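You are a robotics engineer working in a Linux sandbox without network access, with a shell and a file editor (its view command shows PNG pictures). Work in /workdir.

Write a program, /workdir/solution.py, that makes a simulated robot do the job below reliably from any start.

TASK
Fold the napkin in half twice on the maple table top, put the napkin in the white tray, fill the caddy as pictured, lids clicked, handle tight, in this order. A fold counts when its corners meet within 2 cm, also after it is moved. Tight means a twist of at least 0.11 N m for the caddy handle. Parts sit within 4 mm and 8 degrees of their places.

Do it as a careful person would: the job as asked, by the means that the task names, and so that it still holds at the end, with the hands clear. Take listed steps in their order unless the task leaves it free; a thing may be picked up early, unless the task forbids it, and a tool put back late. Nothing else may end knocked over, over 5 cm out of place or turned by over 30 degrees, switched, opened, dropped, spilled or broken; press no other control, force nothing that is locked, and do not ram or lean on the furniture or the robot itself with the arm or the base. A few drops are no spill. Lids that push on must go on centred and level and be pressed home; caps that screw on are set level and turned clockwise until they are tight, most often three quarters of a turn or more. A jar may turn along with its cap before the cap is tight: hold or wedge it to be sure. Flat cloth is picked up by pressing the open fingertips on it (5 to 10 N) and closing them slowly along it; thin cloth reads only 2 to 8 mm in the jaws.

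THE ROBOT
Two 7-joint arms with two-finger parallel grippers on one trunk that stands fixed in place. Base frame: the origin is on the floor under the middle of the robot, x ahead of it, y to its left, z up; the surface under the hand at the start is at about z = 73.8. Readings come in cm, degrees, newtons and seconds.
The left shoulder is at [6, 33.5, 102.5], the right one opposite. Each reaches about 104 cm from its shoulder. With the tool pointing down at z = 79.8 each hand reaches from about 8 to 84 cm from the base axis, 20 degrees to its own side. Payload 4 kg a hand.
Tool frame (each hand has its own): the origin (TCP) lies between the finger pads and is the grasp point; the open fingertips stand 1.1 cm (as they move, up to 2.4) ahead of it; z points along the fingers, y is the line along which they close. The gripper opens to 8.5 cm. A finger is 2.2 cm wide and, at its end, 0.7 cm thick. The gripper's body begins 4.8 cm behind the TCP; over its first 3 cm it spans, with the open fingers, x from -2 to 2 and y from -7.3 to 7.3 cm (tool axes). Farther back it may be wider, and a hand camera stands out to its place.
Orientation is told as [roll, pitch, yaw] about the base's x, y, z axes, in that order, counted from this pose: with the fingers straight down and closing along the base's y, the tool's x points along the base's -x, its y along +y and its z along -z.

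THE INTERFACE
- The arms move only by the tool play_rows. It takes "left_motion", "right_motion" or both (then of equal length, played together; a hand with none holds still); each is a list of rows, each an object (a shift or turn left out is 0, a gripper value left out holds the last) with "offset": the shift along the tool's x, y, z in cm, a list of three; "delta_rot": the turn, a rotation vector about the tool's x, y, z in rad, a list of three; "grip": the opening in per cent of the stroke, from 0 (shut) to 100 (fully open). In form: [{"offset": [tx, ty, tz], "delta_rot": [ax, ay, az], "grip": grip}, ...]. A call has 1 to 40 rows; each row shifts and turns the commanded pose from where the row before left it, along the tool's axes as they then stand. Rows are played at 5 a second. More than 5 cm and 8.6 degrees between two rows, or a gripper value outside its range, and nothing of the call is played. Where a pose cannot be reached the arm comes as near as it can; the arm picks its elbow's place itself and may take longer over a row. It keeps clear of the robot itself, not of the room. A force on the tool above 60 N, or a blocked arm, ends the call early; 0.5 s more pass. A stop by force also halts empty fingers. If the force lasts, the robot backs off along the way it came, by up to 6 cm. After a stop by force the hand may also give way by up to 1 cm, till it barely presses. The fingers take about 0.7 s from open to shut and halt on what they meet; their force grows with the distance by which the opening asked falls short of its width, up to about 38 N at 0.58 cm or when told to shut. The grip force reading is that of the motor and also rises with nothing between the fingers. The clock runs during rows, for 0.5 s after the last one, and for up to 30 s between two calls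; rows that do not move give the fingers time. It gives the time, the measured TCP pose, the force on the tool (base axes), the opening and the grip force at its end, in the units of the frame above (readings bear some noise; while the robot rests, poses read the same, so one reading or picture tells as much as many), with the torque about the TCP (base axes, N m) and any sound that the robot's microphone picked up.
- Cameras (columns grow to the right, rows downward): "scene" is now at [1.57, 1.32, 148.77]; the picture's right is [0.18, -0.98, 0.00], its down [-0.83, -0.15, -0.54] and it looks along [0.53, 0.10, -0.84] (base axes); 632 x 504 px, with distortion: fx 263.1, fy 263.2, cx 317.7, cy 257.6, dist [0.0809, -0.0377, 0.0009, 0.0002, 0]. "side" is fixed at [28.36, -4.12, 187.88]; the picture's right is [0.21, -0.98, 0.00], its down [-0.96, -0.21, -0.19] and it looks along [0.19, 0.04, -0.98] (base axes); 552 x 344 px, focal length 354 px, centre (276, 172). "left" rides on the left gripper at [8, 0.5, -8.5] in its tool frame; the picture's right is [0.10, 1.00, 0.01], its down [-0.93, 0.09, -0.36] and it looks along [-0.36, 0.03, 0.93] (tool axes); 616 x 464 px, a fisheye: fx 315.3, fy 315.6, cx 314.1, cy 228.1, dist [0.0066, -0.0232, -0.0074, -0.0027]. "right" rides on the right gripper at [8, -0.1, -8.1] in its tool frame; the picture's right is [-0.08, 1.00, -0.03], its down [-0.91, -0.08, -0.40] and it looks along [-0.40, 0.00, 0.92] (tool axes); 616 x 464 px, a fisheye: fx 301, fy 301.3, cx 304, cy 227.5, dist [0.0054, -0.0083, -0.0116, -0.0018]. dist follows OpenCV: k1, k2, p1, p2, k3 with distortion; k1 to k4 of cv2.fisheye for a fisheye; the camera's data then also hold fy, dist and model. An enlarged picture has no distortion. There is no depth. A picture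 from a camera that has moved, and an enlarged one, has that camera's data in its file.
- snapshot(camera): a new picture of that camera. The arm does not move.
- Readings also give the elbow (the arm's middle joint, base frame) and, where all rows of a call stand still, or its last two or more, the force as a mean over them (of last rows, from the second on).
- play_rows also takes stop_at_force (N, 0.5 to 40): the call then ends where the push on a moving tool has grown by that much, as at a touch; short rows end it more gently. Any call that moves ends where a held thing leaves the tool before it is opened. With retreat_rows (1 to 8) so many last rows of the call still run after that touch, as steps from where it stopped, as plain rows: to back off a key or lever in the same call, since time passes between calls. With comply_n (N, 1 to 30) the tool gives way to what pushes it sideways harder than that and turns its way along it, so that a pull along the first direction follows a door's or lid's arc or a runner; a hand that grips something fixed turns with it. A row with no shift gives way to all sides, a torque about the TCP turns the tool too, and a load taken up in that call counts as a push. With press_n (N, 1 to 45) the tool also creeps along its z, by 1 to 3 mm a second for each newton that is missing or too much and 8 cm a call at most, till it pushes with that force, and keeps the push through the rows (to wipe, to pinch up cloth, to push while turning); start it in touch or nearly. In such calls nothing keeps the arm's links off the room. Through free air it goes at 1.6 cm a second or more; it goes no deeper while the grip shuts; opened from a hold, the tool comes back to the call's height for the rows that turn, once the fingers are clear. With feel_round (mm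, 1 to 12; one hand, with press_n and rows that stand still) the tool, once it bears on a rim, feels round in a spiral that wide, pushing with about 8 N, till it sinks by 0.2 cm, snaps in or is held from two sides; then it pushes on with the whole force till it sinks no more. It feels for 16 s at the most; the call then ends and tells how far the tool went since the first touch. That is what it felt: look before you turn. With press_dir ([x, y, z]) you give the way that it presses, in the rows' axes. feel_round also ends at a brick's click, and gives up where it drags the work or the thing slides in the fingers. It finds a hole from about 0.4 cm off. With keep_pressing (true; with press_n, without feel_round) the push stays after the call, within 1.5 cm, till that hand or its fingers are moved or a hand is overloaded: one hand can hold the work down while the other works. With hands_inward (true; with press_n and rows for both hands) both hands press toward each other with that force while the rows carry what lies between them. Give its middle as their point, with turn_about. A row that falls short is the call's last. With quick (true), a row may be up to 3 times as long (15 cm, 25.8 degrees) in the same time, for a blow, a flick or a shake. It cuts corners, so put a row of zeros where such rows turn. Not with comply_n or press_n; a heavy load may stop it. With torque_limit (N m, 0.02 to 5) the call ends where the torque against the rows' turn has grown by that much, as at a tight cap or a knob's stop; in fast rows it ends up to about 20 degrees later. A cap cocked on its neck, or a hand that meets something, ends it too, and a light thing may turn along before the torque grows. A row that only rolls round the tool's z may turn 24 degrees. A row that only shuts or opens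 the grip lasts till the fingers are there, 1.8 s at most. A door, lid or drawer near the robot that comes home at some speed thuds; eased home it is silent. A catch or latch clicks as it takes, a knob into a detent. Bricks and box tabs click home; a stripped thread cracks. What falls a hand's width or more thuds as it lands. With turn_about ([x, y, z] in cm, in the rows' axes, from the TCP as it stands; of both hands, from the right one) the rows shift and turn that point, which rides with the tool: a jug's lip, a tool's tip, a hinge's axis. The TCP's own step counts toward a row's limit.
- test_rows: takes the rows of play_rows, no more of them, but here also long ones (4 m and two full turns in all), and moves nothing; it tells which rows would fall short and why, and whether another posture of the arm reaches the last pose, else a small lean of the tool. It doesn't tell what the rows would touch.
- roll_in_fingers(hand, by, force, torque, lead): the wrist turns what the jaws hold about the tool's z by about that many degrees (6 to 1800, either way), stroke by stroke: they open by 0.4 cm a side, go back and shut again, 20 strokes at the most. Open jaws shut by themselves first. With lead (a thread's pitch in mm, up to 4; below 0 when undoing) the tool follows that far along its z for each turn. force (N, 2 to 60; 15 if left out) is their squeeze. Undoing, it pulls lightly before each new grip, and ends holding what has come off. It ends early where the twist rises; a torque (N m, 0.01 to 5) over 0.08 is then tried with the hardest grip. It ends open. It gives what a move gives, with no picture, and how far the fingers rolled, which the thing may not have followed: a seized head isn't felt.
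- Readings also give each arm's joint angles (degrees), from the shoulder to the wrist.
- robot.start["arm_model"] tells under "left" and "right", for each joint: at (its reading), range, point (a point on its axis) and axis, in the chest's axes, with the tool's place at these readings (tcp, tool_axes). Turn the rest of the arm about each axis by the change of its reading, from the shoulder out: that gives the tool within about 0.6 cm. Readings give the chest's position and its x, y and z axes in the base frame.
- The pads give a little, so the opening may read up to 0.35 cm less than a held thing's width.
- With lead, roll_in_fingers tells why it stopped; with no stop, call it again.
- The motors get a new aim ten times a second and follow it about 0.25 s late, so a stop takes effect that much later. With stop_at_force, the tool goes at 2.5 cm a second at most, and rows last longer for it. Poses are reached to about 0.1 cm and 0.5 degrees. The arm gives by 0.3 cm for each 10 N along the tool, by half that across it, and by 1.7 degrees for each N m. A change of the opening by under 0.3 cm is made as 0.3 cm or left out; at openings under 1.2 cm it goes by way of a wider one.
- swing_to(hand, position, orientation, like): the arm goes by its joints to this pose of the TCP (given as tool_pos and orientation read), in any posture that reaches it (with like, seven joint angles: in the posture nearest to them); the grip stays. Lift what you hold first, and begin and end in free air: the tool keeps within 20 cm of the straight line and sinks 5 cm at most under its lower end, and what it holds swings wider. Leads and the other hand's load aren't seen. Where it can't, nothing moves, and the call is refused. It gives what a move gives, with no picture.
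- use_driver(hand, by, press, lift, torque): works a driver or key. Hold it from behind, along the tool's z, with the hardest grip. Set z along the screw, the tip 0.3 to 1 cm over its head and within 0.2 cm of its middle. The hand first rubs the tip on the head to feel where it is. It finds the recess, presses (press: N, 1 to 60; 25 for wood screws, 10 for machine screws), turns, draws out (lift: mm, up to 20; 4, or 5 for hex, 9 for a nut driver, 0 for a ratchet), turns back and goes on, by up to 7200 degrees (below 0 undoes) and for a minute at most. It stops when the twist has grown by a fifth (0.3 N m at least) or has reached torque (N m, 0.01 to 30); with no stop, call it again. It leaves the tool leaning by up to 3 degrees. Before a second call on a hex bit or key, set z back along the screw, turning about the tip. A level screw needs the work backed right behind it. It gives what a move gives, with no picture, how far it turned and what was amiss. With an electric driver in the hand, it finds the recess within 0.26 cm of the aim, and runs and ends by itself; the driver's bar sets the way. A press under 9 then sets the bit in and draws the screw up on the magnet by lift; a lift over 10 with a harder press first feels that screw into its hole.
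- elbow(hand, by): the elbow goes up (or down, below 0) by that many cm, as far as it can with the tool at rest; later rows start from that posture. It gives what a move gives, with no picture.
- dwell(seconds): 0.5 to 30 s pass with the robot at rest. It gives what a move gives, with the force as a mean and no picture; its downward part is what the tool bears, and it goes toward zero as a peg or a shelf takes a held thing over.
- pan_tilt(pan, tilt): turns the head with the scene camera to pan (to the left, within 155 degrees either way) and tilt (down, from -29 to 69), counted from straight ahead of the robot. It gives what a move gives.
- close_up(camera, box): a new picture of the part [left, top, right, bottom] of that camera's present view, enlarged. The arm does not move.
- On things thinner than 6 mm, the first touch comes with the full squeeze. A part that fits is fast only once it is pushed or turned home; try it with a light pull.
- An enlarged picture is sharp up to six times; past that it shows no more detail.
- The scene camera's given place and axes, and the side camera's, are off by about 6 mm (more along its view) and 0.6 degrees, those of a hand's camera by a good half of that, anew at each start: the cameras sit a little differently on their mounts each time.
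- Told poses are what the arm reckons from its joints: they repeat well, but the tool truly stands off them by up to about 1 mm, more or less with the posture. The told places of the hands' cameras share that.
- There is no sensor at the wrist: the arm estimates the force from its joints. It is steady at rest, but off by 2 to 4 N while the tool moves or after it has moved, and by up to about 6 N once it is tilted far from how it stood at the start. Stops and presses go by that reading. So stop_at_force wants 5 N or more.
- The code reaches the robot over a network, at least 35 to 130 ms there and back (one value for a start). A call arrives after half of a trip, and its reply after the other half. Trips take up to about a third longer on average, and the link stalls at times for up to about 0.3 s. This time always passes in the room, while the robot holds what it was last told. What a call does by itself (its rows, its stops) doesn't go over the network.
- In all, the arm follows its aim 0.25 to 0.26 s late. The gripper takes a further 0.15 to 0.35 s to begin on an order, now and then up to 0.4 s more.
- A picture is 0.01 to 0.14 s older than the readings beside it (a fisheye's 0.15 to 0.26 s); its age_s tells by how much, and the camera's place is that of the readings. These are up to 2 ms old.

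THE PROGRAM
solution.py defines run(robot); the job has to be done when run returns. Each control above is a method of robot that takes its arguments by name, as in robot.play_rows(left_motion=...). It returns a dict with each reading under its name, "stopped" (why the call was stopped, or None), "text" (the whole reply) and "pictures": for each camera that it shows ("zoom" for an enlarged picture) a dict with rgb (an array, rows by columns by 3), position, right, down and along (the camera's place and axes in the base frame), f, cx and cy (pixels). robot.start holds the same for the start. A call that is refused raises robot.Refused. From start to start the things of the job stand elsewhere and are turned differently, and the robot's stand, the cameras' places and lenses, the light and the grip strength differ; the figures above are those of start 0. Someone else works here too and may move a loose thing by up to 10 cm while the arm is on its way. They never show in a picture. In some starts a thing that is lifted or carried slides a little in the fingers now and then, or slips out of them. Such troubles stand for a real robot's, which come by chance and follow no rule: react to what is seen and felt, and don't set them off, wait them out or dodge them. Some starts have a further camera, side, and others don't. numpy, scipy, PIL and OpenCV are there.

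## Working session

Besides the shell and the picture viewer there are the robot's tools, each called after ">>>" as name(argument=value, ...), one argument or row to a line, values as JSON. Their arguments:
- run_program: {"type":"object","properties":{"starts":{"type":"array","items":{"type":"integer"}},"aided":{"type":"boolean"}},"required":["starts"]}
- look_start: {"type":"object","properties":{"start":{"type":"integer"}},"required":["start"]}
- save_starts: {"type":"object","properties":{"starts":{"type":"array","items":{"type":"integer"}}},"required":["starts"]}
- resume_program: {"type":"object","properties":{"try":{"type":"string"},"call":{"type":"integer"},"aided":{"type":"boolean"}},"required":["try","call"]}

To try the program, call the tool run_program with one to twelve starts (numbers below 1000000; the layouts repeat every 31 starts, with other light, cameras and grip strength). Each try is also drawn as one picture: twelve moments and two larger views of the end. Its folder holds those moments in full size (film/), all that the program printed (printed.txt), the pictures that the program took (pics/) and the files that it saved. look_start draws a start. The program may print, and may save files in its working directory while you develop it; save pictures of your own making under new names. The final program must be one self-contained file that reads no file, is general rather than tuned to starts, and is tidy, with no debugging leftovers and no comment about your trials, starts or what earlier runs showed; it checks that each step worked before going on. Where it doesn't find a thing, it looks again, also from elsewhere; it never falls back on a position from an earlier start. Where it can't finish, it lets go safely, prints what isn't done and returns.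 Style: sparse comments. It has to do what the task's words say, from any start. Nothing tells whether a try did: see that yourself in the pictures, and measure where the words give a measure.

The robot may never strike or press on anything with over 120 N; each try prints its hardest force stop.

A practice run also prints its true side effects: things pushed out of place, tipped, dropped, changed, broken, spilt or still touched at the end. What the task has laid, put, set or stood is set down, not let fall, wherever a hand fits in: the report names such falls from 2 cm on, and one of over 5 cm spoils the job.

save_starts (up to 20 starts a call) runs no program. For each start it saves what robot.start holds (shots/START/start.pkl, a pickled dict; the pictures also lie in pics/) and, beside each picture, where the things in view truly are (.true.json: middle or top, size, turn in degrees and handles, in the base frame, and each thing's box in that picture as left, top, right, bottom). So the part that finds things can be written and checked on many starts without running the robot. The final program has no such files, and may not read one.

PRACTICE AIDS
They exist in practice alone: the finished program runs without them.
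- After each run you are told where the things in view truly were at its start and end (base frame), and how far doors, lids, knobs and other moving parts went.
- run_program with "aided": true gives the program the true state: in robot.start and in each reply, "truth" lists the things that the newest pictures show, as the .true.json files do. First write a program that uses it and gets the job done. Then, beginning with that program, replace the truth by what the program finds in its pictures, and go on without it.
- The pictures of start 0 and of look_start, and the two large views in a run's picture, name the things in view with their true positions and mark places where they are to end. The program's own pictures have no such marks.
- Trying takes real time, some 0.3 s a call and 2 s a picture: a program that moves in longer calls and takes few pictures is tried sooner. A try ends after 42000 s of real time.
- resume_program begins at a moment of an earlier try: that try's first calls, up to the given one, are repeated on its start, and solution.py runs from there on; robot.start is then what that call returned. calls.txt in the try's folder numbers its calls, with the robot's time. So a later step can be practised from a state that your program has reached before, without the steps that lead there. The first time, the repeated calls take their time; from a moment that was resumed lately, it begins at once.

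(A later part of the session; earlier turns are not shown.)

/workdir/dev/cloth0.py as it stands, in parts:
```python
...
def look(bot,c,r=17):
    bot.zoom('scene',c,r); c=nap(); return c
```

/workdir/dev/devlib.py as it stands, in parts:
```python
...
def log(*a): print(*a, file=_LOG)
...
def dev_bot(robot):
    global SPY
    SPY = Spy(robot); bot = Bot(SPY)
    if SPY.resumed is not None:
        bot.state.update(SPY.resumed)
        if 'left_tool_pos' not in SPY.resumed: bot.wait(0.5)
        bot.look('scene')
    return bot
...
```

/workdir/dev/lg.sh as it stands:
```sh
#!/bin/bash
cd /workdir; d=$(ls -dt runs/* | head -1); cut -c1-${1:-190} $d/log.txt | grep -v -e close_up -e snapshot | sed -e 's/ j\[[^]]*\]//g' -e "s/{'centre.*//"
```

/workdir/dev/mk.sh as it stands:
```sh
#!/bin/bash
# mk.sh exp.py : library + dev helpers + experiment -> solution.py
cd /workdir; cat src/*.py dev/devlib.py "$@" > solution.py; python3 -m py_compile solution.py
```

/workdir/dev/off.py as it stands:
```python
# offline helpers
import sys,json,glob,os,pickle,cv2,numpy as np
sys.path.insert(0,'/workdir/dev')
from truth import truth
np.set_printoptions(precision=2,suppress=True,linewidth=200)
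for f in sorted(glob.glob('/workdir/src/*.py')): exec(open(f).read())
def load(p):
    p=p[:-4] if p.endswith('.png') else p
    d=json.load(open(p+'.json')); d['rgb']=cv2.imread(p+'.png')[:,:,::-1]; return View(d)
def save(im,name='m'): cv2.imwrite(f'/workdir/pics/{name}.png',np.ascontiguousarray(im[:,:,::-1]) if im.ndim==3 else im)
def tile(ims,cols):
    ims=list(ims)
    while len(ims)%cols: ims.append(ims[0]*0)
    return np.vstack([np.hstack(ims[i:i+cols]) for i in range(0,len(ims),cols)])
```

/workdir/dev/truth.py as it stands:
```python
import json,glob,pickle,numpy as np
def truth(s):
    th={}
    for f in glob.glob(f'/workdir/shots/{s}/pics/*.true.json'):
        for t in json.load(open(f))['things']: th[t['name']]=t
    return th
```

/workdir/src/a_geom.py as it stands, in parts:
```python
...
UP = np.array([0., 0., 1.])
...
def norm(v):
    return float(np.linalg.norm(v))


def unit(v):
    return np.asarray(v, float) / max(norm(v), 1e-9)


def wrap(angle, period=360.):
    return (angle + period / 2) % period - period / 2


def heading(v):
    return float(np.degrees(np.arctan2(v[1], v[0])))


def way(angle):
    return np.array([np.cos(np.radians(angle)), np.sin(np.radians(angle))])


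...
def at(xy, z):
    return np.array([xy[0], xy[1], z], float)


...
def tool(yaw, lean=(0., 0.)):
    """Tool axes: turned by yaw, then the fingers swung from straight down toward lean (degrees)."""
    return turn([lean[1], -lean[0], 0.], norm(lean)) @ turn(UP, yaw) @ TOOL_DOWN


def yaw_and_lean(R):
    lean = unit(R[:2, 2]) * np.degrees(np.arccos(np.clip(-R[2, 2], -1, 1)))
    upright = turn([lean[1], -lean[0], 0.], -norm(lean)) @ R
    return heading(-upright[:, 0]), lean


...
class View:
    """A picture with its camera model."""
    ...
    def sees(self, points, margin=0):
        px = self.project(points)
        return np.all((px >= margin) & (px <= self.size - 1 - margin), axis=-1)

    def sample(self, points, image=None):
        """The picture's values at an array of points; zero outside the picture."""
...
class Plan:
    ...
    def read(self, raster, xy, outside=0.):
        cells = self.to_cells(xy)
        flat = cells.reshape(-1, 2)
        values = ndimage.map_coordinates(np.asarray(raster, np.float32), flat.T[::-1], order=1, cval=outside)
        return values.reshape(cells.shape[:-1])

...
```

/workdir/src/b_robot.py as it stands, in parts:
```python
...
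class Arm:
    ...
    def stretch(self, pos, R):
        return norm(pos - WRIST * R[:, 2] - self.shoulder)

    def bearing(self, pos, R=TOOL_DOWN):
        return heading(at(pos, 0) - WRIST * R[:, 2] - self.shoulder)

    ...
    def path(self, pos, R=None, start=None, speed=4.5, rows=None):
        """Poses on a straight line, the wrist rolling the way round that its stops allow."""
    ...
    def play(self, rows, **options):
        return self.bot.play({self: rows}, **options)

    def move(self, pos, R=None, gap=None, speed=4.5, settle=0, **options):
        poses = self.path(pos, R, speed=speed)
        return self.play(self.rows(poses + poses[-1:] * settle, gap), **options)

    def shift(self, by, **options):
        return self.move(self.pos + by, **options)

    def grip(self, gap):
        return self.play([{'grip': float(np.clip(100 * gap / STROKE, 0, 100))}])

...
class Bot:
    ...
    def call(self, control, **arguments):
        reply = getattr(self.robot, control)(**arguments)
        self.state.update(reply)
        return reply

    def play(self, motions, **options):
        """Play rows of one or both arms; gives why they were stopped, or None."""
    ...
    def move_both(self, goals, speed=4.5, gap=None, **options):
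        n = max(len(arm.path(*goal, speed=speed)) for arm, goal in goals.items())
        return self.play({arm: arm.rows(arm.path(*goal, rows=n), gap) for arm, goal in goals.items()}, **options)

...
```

View /workdir/pics/m.png

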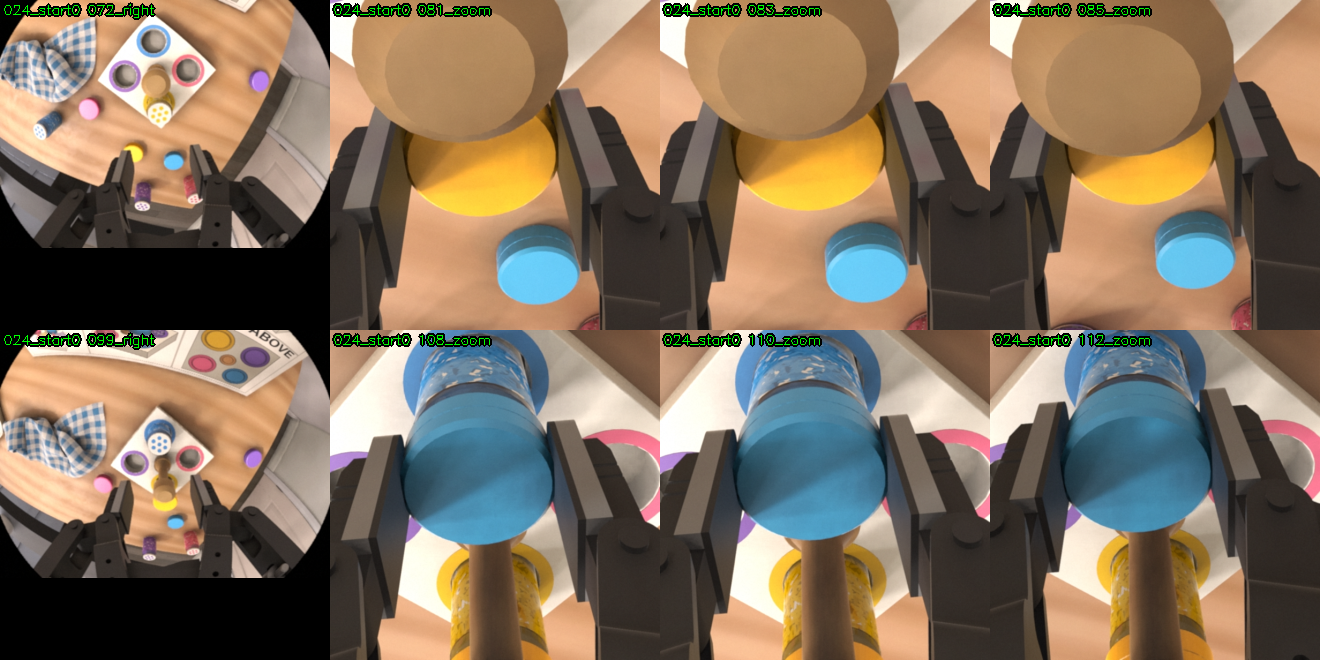

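```bash
cd /workdir
cat > dev/c4.py <<'EOF'
def say(bot): log('   TEXT',' | '.join(l for l in bot.state['text'].split('\n') if not re.match(r'(left|right)_(tool|ori|force|finger|joint|elbow|gripper)|chest|head|time_s|left|right joints',l))[:500])
def run(robot):
    bot = dev_bot(robot); L,A=bot.arms; T=SPY.truth
    tz=T['maple table top']['top'][2]
    c=np.array(T['sprinkle caddy']['centre'])
    def st(tag):
        tq=bot.state['right_ft_torque'][2]; txt=bot.state['text']
        bot.look('right'); log('ST',tag,'tq',tq,'F',A.force[2],'z %.2f yaw %.0f'%(A.pos[2],yaw_and_lean(A.axes)[0]),'g',A.gap,T['caddy handle']['foot_top_z'][0],'h',T['caddy handle']['yaw'],'c',T['sprinkle caddy']['yaw'],re.findall('heard.*',txt),(bot.state['stopped'] or '')[:20])
    A.move(at(c,A.pos[2]),tool(90))
    for i in range(6):
        n=int(np.ceil(abs(160-A.joints[6])/23))
        A.play([{'delta_rot':[0,0,np.radians((A.joints[6]-160)/n)],'grip':47}]*n)
        A.grip(0)
        s=A.play([{}]*3+[{'delta_rot':[0,0,np.radians(8)]}]*25,press_n=15,torque_limit=0.32); st('stroke')
        if s or abs(T['sprinkle caddy']['yaw']-76)>5: break
        A.grip(4)
    for f in (15,15,15,15,15,15,3,3,3,3,8,8,8,8,24,24,24,24,24,24):
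        A.play([{}]*3+[{'delta_rot':[0,0,np.radians(1.5)]}]*4,press_n=f); st(f)
    A.grip(4);st('open'); A.shift([0,0,8])
EOF
dev/mk.sh dev/c4.py
```

```text
(no output)
```

>>> resume_program(
  try="023_start0",
  call=36,
  aided=true,
)

```text
start 0: the program ran to its end; ended at 282 s after 75 calls; force stops 0; side effects: none; picture: runs/025_start0/film.png
truly, at the start (base frame, cm): napkin middle [58.8, 9.7, 75.5], its own corners [[51.7, 19.1, 73.9], [52.2, 12.8, 74.0], [70.7, -1.1, 73.8], [52.4, 11.7, 75.3]], 29% lying open; maple table top top [65.0, 47.8, 73.8], turned -85.0 degrees; tray top [54.9, 37.4, 74.2], turned -43.0 degrees; sprinkle caddy middle [66.1, -14.7, 75.6], turned 87.0 degrees; pink sprinkle shaker middle [48.4, -32.0, 76.8], turned -78.0 degrees; blue sprinkle shaker middle [49.6, 0.3, 76.8], turned 144.0 degrees; yellow sprinkle shaker middle [64.6, -24.9, 76.8], turned 72.0 degrees; purple sprinkle shaker middle [41.8, -23.1, 76.8], turned -140.0 degrees; pink shaker lid middle [55.4, -6.7, 74.5], turned -41.0 degrees; blue shaker lid middle [52.1, -25.4, 74.5], turned -132.0 degrees; yellow shaker lid middle [50.4, -17.3, 74.5], turned -33.0 degrees; purple shaker lid middle [74.0, -31.8, 74.5], turned -22.0 degrees; caddy handle middle [42.2, -31.2, 75.2], turned -63.0 degrees; white tray middle [54.9, 37.4, 74.8], turned -43.0 degrees
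truly, at the end (base frame, cm): napkin middle [58.8, 9.7, 75.5], its own corners [[51.7, 19.1, 73.9], [52.2, 12.8, 74.0], [70.7, -1.1, 73.8], [52.4, 11.7, 75.3]], 29% lying open; maple table top top [65.0, 47.8, 73.8], turned -85.0 degrees; tray top [54.9, 37.4, 74.2], turned -43.0 degrees; sprinkle caddy middle [66.2, -14.5, 75.6], turned 76.0 degrees; pink sprinkle shaker middle [48.4, -32.0, 76.8], turned -78.0 degrees; blue sprinkle shaker middle [49.6, 0.3, 76.8], turned 144.0 degrees; yellow sprinkle shaker middle [64.6, -24.9, 76.8], turned 72.0 degrees; purple sprinkle shaker middle [41.8, -23.1, 76.8], turned -140.0 degrees; pink shaker lid middle [55.4, -6.7, 74.5], turned -41.0 degrees; blue shaker lid middle [52.1, -25.4, 74.5], turned -132.0 degrees; yellow shaker lid middle [50.4, -17.3, 74.5], turned -33.0 degrees; purple shaker lid middle [74.0, -31.8, 74.5], turned -22.0 degrees; caddy handle middle [66.2, -14.5, 80.8], turned 165.0 degrees; caddy leaflet middle [88.1, -0.4, 87.0], turned -77.0 degrees; white tray middle [54.9, 37.4, 74.8], turned -43.0 degrees; white pack middle [39.8, 54.5, 74.8], turned -83.0 degrees
```

```bash
cd /workdir && dev/lg.sh 720 | grep ^ST
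```

```text
ST stroke tq 0.16 F 14.5 z 85.06 yaw 148 g 2.75 76.4 h 144.0 c 76.0 [] 
ST stroke tq 0.02 F 16.0 z 83.87 yaw 166 g 2.67 76.4 h -57.0 c 76.0 [] 
ST stroke tq 0.15 F 14.4 z 81.70 yaw 173 g 2.55 76.3 h 98.0 c 76.0 [] 
ST stroke tq -0.02 F 17.3 z 80.62 yaw 172 g 3.39 76.3 h -71.0 c 76.0 [] 
ST stroke tq -0.04 F 15.2 z 80.58 yaw 171 g 3.39 76.3 h -75.0 c 76.0 [] 
ST stroke tq -0.08 F 14.8 z 80.56 yaw 172 g 3.36 76.3 h -77.0 c 76.0 [] 
ST 15 tq 0.13 F 14.3 z 80.58 yaw 166 g 3.97 76.3 h -83.0 c 76.0 [] 
ST 15 tq 0.02 F 14.3 z 80.58 yaw 160 g 3.97 76.3 h -89.0 c 76.0 [] 
ST 15 tq 0.14 F 14.7 z 80.58 yaw 154 g 3.97 76.3 h -94.0 c 76.0 [] 
ST 15 tq 0.06 F 15.1 z 80.58 yaw 148 g 3.97 76.3 h -100.0 c 76.0 [] 
ST 15 tq 0.03 F 16.0 z 80.58 yaw 142 g 3.97 76.3 h -106.0 c 76.0 [] 
ST 15 tq 0.01 F 14.0 z 80.58 yaw 136 g 3.97 76.3 h -112.0 c 76.0 [] 
ST 3 tq -0.11 F 2.4 z 80.58 yaw 130 g 3.97 76.3 h -118.0 c 76.0 [] 
ST 3 tq -0.01 F 4.1 z 80.58 yaw 124 g 3.97 76.2 h -124.0 c 76.0 [] 
ST 3 tq -0.07 F 4.1 z 80.58 yaw 118 g 3.97 76.2 h -130.0 c 76.0 [] 
ST 3 tq -0.03 F 2.7 z 80.58 yaw 112 g 3.97 76.2 h -136.0 c 76.0 [] 
ST 8 tq -0.03 F 8.4 z 80.57 yaw 106 g 3.97 76.2 h -142.0 c 76.0 [] 
ST 8 tq 0.0 F 8.8 z 80.57 yaw 100 g 3.97 76.2 h -148.0 c 76.0 [] 
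ST 8 tq 0.07 F 7.8 z 80.57 yaw 94 g 3.97 76.2 h -154.0 c 76.0 [] 
ST 8 tq 0.1 F 7.0 z 80.56 yaw 88 g 3.97 76.2 h -160.0 c 76.0 [] 
ST 24 tq 0.06 F 24.1 z 80.54 yaw 82 g 3.97 76.2 h -166.0 c 76.0 [] 
ST 24 tq 0.05 F 22.7 z 80.54 yaw 76 g 3.97 76.2 h -172.0 c 76.0 [] 
ST 24 tq 0.02 F 23.5 z 80.54 yaw 70 g 3.97 76.2 h -178.0 c 76.0 [] 
ST 24 tq -0.03 F 25.5 z 80.53 yaw 64 g 3.97 76.2 h 177.0 c 76.0 [] 
ST 24 tq -0.01 F 22.1 z 80.54 yaw 58 g 3.97 76.2 h 170.0 c 76.0 [] 
ST 24 tq -0.02 F 23.5 z 80.53 yaw 52 g 3.97 76.2 h 165.0 c 76.0 [] 
ST open tq -0.02 F 23.8 z 80.53 yaw 52 g 3.97 76.2 h 165.0 c 76.0 [] 
```

```bash
cd /workdir && tail -1 runs/025_start0/calls.txt; cat > dev/c5.py <<'EOF'
def run(robot):
    bot = dev_bot(robot); L,A=bot.arms; T=SPY.truth
    tz=T['maple table top']['top'][2]
    c=np.array(T['sprinkle caddy']['centre'])
    def st(tag):
        tq=bot.state['right_ft_torque'][2]; txt=bot.state['text']
        bot.look('right'); log('ST',tag,'tq',tq,'F',A.force[2],'z %.2f yaw %.0f'%(A.pos[2],yaw_and_lean(A.axes)[0]),'g',A.gap,T['caddy handle']['foot_top_z'][0],'h',T['caddy handle']['yaw'],'c',T['sprinkle caddy']['yaw'],txt[txt.rfind(']')+1:].replace('\n','|'))
    def back():
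        n=int(np.ceil(abs(160-A.joints[6])/23))
        A.play([{'delta_rot':[0,0,np.radians((A.joints[6]-160)/n)],'grip':47}]*n)
    A.move(at(c,88),tool(90)); back(); A.move(at(c,84.8)); A.grip(0)
    for i in range(14):
        A.play([{'delta_rot':[0,0,np.radians(5)]}]*4); st('free')
        if abs(T['sprinkle caddy']['yaw']-76)>8: break
    A.grip(4); back(); A.grip(0)
    for f in (0,4,8):
        tq=[]
        for i in range(8):
            A.play([{}]*2+[{'delta_rot':[0,0,np.radians(1.5)]}]*2,**({'press_n':f} if f else {})); tq.append(bot.state['right_ft_torque'][2])
        st((f,tq))
    A.grip(4); c=np.array(T['sprinkle caddy']['centre']); A.move(at(c,84.8))
    a=min((T['sprinkle caddy']['yaw']+90*k for k in range(4)),key=lambda a:abs(wrap(a-135))); u=way(a)
    R=tool(a+180+180,-u*45); tip=at(c[:2]+u*6,tz+2.4+0.8); p=tip-R[:,2]*2.35
    L.move(p+[0,0,12],R,gap=0); L.move(p+[0,0,0.6]); L.play([{}]*8,press_n=14,press_dir=(R.T@-UP).tolist(),keep_pressing=True)
    for tq in (0.15,0.25,0.5):
        bot.call('roll_in_fingers',hand='right',by=120,force=15,torque=tq,lead=1.0); st(('roll',tq,L.force))
EOF
dev/mk.sh dev/c5.py
```

```text
111 282.3 s play_rows
```

>>> resume_program(
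  try="025_start0",
  call=111,
  aided=true,
)

```text
start 0: the program ran to its end; ended at 395 s after 66 calls; force stops 0; side effects: none; picture: runs/026_start0/film.png
truly, at the start (base frame, cm): napkin middle [58.8, 9.7, 75.5], its own corners [[51.7, 19.1, 73.9], [52.2, 12.8, 74.0], [70.7, -1.1, 73.8], [52.4, 11.7, 75.3]], 29% lying open; maple table top top [65.0, 47.8, 73.8], turned -85.0 degrees; tray top [54.9, 37.4, 74.2], turned -43.0 degrees; sprinkle caddy middle [66.1, -14.7, 75.6], turned 87.0 degrees; pink sprinkle shaker middle [48.4, -32.0, 76.8], turned -78.0 degrees; blue sprinkle shaker middle [49.6, 0.3, 76.8], turned 144.0 degrees; yellow sprinkle shaker middle [64.6, -24.9, 76.8], turned 72.0 degrees; purple sprinkle shaker middle [41.8, -23.1, 76.8], turned -140.0 degrees; pink shaker lid middle [55.4, -6.7, 74.5], turned -41.0 degrees; blue shaker lid middle [52.1, -25.4, 74.5], turned -132.0 degrees; yellow shaker lid middle [50.4, -17.3, 74.5], turned -33.0 degrees; purple shaker lid middle [74.0, -31.8, 74.5], turned -22.0 degrees; caddy handle middle [42.2, -31.2, 75.2], turned -63.0 degrees; white tray middle [54.9, 37.4, 74.8], turned -43.0 degrees
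truly, at the end (base frame, cm): napkin middle [58.8, 9.7, 75.5], its own corners [[51.7, 19.1, 73.9], [52.2, 12.8, 74.0], [70.7, -1.1, 73.8], [52.4, 11.7, 75.3]], 29% lying open; maple table top top [65.0, 47.8, 73.8], turned -85.0 degrees; tray top [54.9, 37.4, 74.2], turned -43.0 degrees; sprinkle caddy middle [66.0, -15.3, 75.6], turned -98.0 degrees; pink sprinkle shaker middle [48.4, -32.0, 76.8], turned -78.0 degrees; blue sprinkle shaker middle [49.6, 0.3, 76.8], turned 144.0 degrees; yellow sprinkle shaker middle [62.9, -25.7, 76.8], turned 97.0 degrees; purple sprinkle shaker middle [41.8, -23.1, 76.8], turned -140.0 degrees; pink shaker lid middle [55.4, -6.7, 74.5], turned -41.0 degrees; blue shaker lid middle [52.1, -25.4, 74.5], turned -132.0 degrees; yellow shaker lid middle [50.4, -17.3, 74.5], turned -33.0 degrees; purple shaker lid middle [74.0, -31.8, 74.5], turned -22.0 degrees; caddy handle middle [66.0, -15.3, 80.8], turned 161.0 degrees; caddy leaflet middle [88.1, -0.4, 87.0], turned -77.0 degrees
```

```bash
cd /workdir && dev/lg.sh 720 | grep -e ^ST -e keep_p
```

```text
ST free tq 0.12 F 0.1 z 84.71 yaw -21 g 2.67 76.2 h 145.0 c 76.0 
ST free tq 0.01 F -0.9 z 84.71 yaw -41 g 2.67 76.2 h 125.0 c 76.0 
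ST free tq -0.06 F 0.0 z 84.72 yaw -61 g 2.67 76.2 h 105.0 c 76.0 
ST free tq -0.03 F -0.2 z 84.71 yaw -81 g 2.67 76.2 h 85.0 c 76.0 
ST free tq 0.0 F 0.4 z 84.71 yaw -101 g 2.67 76.2 h 65.0 c 75.0 
ST free tq 0.01 F -1.0 z 84.70 yaw -121 g 2.67 76.2 h 45.0 c 75.0 
ST free tq -0.05 F 0.0 z 84.70 yaw -141 g 2.67 76.2 h 25.0 c 75.0 
ST free tq -0.02 F -0.8 z 84.68 yaw -161 g 2.67 76.2 h 5.0 c 75.0 
ST free tq 0.03 F -0.4 z 84.68 yaw 179 g 2.67 76.2 h -15.0 c 73.0 
ST free tq 0.03 F -0.3 z 84.68 yaw 159 g 2.67 76.2 h -35.0 c 65.0 
ST (0, [0.12, 0.17, 0.15, 0.01, 0.07, 0.13, 0.15, 0.14]) tq 0.14 F 0.3 z 84.72 yaw -12 g 2.67 76.2 h -57.0 c 45.0 
ST (4, [0.2, 0.28, 0.31, 0.27, 0.51, 0.28, 0.41, 0.52]) tq 0.52 F 3.4 z 84.61 yaw -35 g 2.75 76.2 h -69.0 c 33.0 
ST (8, [0.39, 0.26, 0.28, 0.11, 0.08, 0.13, 0.4, 0.45]) tq 0.45 F 6.8 z 84.37 yaw -59 g 2.73 76.2 h -69.0 c 33.0 
  #60 play_rows {'press_n': 14, 'press_dir': [-0.7071067811865476, 4.2814342699578916e-16, 0.7071067811865475], 'keep_pressing': True} r2.1 t360.6 L [62.03, -8.11, 82.7] [-0.2, 46.8, 123.0] F[-1.0, 4.0, 18.8] g0.0 
ST ('roll', 0.15, array([-1. ,  1.2,  6. ])) tq -0.04 F -6.1 z 80.85 yaw -59 g 4.0 76.2 h -72.0 c 27.0 |fingers rolled: 0.0|strokes: 2|stopped: the twist at the wrist rose to the torque asked for
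ST ('roll', 0.25, array([1.6, 2.8, 3.2])) tq 0.01 F -1.7 z 80.71 yaw -66 g 4.64 76.2 h -80.0 c 20.0 |fingers rolled: 2.0|strokes: 2|stopped: the twist at the wrist rose to the torque asked for
ST ('roll', 0.5, array([0.4, 2. , 1.3])) tq -0.12 F -0.6 z 81.05 yaw 173 g 4.76 76.2 h 161.0 c -98.0 |fingers rolled: 120.0|strokes: 2
```

```bash
cd /workdir
python3 - <<'EOF'
exec(open('/workdir/dev/off.py').read())
for s in range(31):
    t=truth(s); d=pickle.load(open(f'/workdir/shots/{s}/start.pkl','rb'))
    tb=t['maple table top']
    print(s,d['head pan, tilt'],'nap %.0f'%heading(t['napkin']['centre']),'tab',tb['yaw']+90,tb['top'],'L',np.round(d['left_tool_pos']),'R',np.round(d['right_tool_pos']), t.get('caddy leaflet',{}).get('centre'),t.get('caddy leaflet',{}).get('yaw'))
print(d['text'][-600:]); print(d.keys())
EOF
```

```text
0 [10.4, 57.2] nap 9 tab 5.0 [65.0, 47.8, 73.8] L [ 44.  12. 105.] R [ 48. -25. 101.] None None
1 [-9.0, 52.7] nap -0 tab 4.0 [70.2, 36.9, 74.1] L [ 46.   4. 101.] R [ 42. -34. 108.] None None
2 [-1.8, 51.6] nap 0 tab 7.0 [68.7, 38.9, 74.8] L [ 44.  12. 106.] R [ 54. -34. 102.] None None
3 [-0.6, 56.2] nap 1 tab 6.0 [60.5, 39.5, 73.1] L [ 53.  13. 101.] R [ 53. -39. 104.] [81.6, -6.2, 86.4] -86.0
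4 [-14.8, 53.6] nap -7 tab -4.0 [73.9, 27.3, 74.6] L [38. -0. 99.] R [ 50. -58. 106.] None None
5 [2.6, 58.6] nap 11 tab 7.0 [56.5, 44.9, 73.4] L [53. 11. 98.] R [ 54. -32.  98.] [82.1, -10.6, 86.7] -92.0
6 [-3.2, 51.3] nap 6 tab 0.0 [73.5, 42.6, 73.3] L [ 45.   8. 105.] R [ 51. -36. 103.] None None
7 [-3.5, 57.1] nap 1 tab -3.0 [65.0, 37.3, 73.3] L [ 53.  10. 102.] R [ 49. -40. 100.] [79.5, -12.4, 86.5] -91.0
8 [9.4, 66.0] nap 8 tab 2.0 [63.7, 44.2, 75.0] L [ 45.  10. 109.] R [ 45. -30. 107.] None None
9 [-1.2, 52.0] nap 2 tab 3.0 [70.7, 41.4, 75.0] L [ 44.  13. 108.] R [ 49. -39. 102.] None None
10 [-7.0, 51.7] nap -7 tab -6.0 [83.1, 25.6, 73.2] L [46.  3. 98.] R [ 47. -43. 108.] None None
11 [2.3, 45.3] nap 5 tab 3.0 [69.0, 41.6, 74.7] L [ 45.  11. 107.] R [ 49. -24. 107.] None None
12 [14.0, 54.9] nap 18 tab 6.0 [63.3, 58.2, 74.8] L [ 50.  22. 104.] R [ 50. -22. 106.] [86.6, 12.1, 88.1] -71.0
13 [-11.6, 53.2] nap -12 tab -6.0 [74.1, 27.7, 73.5] L [ 38.  -1. 105.] R [ 41. -50. 109.] None None
14 [-11.4, 50.6] nap -10 tab -7.0 [85.1, 27.9, 73.1] L [ 54.   0. 108.] R [ 50. -56. 100.] None None
15 [-1.0, 49.8] nap 1 tab 3.0 [79.4, 41.4, 74.1] L [ 45.  11. 108.] R [ 48. -25. 106.] None None
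16 [-2.9, 54.5] nap -2 tab -1.0 [69.9, 35.9, 73.6] L [ 54.   6. 106.] R [ 45. -44. 105.] None None
17 [-4.3, 54.6] nap 2 tab 0.0 [67.6, 37.4, 74.3] L [ 45.  10. 104.] R [ 43. -34. 108.] None None
18 [-5.1, 48.8] nap 4 tab 4.0 [76.7, 42.1, 73.0] L [54.  8. 99.] R [ 51. -35. 100.] None None
19 [3.2, 57.3] nap 3 tab -4.0 [84.7, 39.8, 73.1] L [ 53.  11. 100.] R [ 55. -30.  98.] None None
20 [3.0, 53.2] nap 2 tab -2.0 [79.5, 38.0, 74.6] L [ 54.   9. 102.] R [ 52. -33.  99.] None None
21 [0.9, 56.7] nap 9 tab 6.0 [61.8, 46.8, 73.6] L [ 44.  13. 108.] R [ 50. -21. 103.] None None
22 [35.0, 39.9] nap 46 tab 47.0 [30.8, 85.3, 74.0] L [ 45.  60. 106.] R [ 52. -45.  96.] [80.7, 64.5, 87.3] -50.0
23 [-6.1, 57.3] nap 3 tab -2.0 [62.0, 36.8, 74.8] L [ 54.   8. 101.] R [ 43. -33. 106.] [73.3, -17.3, 88.1] -94.0
24 [2.9, 54.7] nap 11 tab -2.0 [73.3, 47.5, 73.2] L [ 53.  13. 102.] R [ 52. -27. 102.] None None
25 [0.3, 51.4] nap 1 tab 2.0 [74.7, 38.1, 74.3] L [ 52.  16. 103.] R [ 50. -37. 101.] None None
26 [-11.0, 50.9] nap -9 tab -3.0 [76.7, 33.3, 74.7] L [ 38.   1. 101.] R [ 47. -39. 109.] None None
27 [11.5, 56.9] nap 16 tab 2.0 [65.4, 52.3, 74.8] L [ 50.  20. 101.] R [ 52. -28. 103.] [86.1, -6.4, 88.1] -84.0
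28 [-5.6, 46.7] nap -1 tab 1.0 [79.0, 38.5, 74.0] L [ 45.  10. 103.] R [ 45. -30. 105.] None None
29 [4.5, 58.4] nap 7 tab -3.0 [60.6, 42.9, 74.8] L [ 45.  10. 108.] R [ 50. -38. 104.] [75.0, -10.0, 88.0] -91.0
30 [30.0, 52.7] nap 43 tab 43.0 [32.9, 80.8, 73.5] L [ 43.  45. 106.] R [ 52. -45. 106.] None None
]
left_ft_torque: [0.0, 0.0, 0.0]
left_finger_gap: 8.52
left_gripper_force: 0.1
left_joint angles: [15.6, 13.3, 43.7, 91.2, -9.4, 79.1, -150.8]
left_elbow: [15.9, 31.01, 143.29]
right_tool_pos: [52.04, -44.92, 106.11]
right_orientation: [0.0, -0.1, 0.0]
right_force: [0.0, 0.0, 0.0]
right_ft_torque: [0.0, 0.0, 0.0]
right_finger_gap: 8.52
right_gripper_force: 0.1
right_joint angles: [5.9, 24.4, 32.9, 75.7, -13.1, 83.6, -153.9]
right_elbow: [23.7, -31.8, 140.71]
chest position: [0.01, -0.0, 102.49]
chest axes: [[1.0, 0.0003, 0.0], [-0.0003, 1.0, 0.0], [0.0, 0.0, 1.0]]
head pan, tilt: [30.0, 52.7]
dict_keys(['stopped', 'text', 'time_s', 'left_tool_pos', 'left_orientation', 'left_force', 'left_ft_torque', 'left_finger_gap', 'left_gripper_force', 'left_joint angles', 'left_elbow', 'right_tool_pos', 'right_orientation', 'right_force', 'right_ft_torque', 'right_finger_gap', 'right_gripper_force', 'right_joint angles', 'right_elbow', 'chest position', 'chest axes', 'head pan, tilt', 'pictures', 'arm_model'])
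```

```bash
cd /workdir && cat > dev/d1.py <<'EOF'
def upright(arm,pos,yaw):
    d=unit((np.array(pos)-arm.shoulder)[:2])
    for t in range(0,70,2):
        R=tool(yaw,d*t)
        if arm.stretch(np.array(pos),R)<70.5: break
    return R
def run(robot):
    import sys; sys.path.insert(0,'/workdir/dev'); from truth import truth
    bot = dev_bot(robot); T=truth(SPY.k%31); T.update(SPY.truth); SPY.truth=T
    tz=T['maple table top']['top'][2]
    ahead=bot.state['head pan, tilt'][0]
    goals={}
    for a in bot.arms:
        b=ahead+a.side*38
        goals[a]=(at(a.shoulder[:2]+33*way(b),106),tool(b+180))
    bot.move_both(goals)
    bot.call('pan_tilt',pan=ahead,tilt=53); v=bot.look('scene')
    for y in (135,255):
        for x in (87,237,387): bot.call('close_up',camera='scene',box=[int(v.centre[0])-316+x,int(v.centre[1])-252+y,int(v.centre[0])-316+x+158,int(v.centre[1])-252+y+126])
    pickle.dump(T,open('truth.pkl','wb'))
    c=np.array(T['sprinkle caddy']['centre'])
    A=min(bot.arms,key=lambda a:norm(c-a.shoulder)); b=A.bearing(c)
    for dy,back,h in [(-70,6,20),(0,12,14),(70,6,20),(130,2,14)]:
        p=at(c[:2]-way(b)*back+way(b+180+dy)*2,tz+h); A.move(p,upright(A,p,b+180+dy),settle=1); bot.look(A.name)
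    for n in ['caddy handle','yellow shaker lid','yellow sprinkle shaker','blue shaker lid','purple sprinkle shaker']:
        p=at(T[n]['centre'],tz+13); A.move(p,upright(A,p,b+180-100),settle=1); bot.look(A.name)
    pickle.dump(T,open('truth2.pkl','wb'))
EOF
dev/mk.sh dev/d1.py
python3 - <<'EOF'
exec(open('/workdir/dev/off.py').read())
im=np.full((700,1100,3),255,np.uint8)
def put(rgb,col,r=2):
    l=np.log(np.array(rgb,float)+8); x=l[0]-l[1]; y=l[1]-l[2]
    cv2.circle(im,(int(500+x*400),int(480-y*300)),r,col,-1)
cols={'pink':(255,0,120),'blue':(0,120,255),'yellow':(230,190,0),'purple':(120,0,200)}
for s in range(31):
    d=pickle.load(open(f'/workdir/shots/{s}/start.pkl','rb'))
    for cam in ('scene','right','left'):
        v=View(d['pictures'][cam]); f=glob.glob(f'/workdir/shots/{s}/pics/*{cam}.true.json')[0]
        for t in json.load(open(f))['things']:
            if t['name'].endswith('lid'):
                p=np.array(t['centre'])+[0,0,.5]
                if v.sees(p,5):
                    put(v.sample(p[None])[0],cols[t['name'].split()[0]],2 if cam=='scene' else 4)
                    q=np.median(v.sample(np.array([p+at(way(a)*4.5,-1.2) for a in range(0,360,20)])),0); put(q,(0,0,0),1 if cam=='scene' else 2)
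            if t['name']=='white tray':
                p=np.array(t['centre'])
                if v.sees(p,5): put(v.sample(p[None])[0],(0,200,0))
for x in np.arange(-1,1.6,.5): im[::4,int(500+x*400)%1100]=0
for y in np.arange(-.5,1.6,.5): im[int(480-y*300),::4]=0
save(im)
EOF
```

```text
(no output)
```

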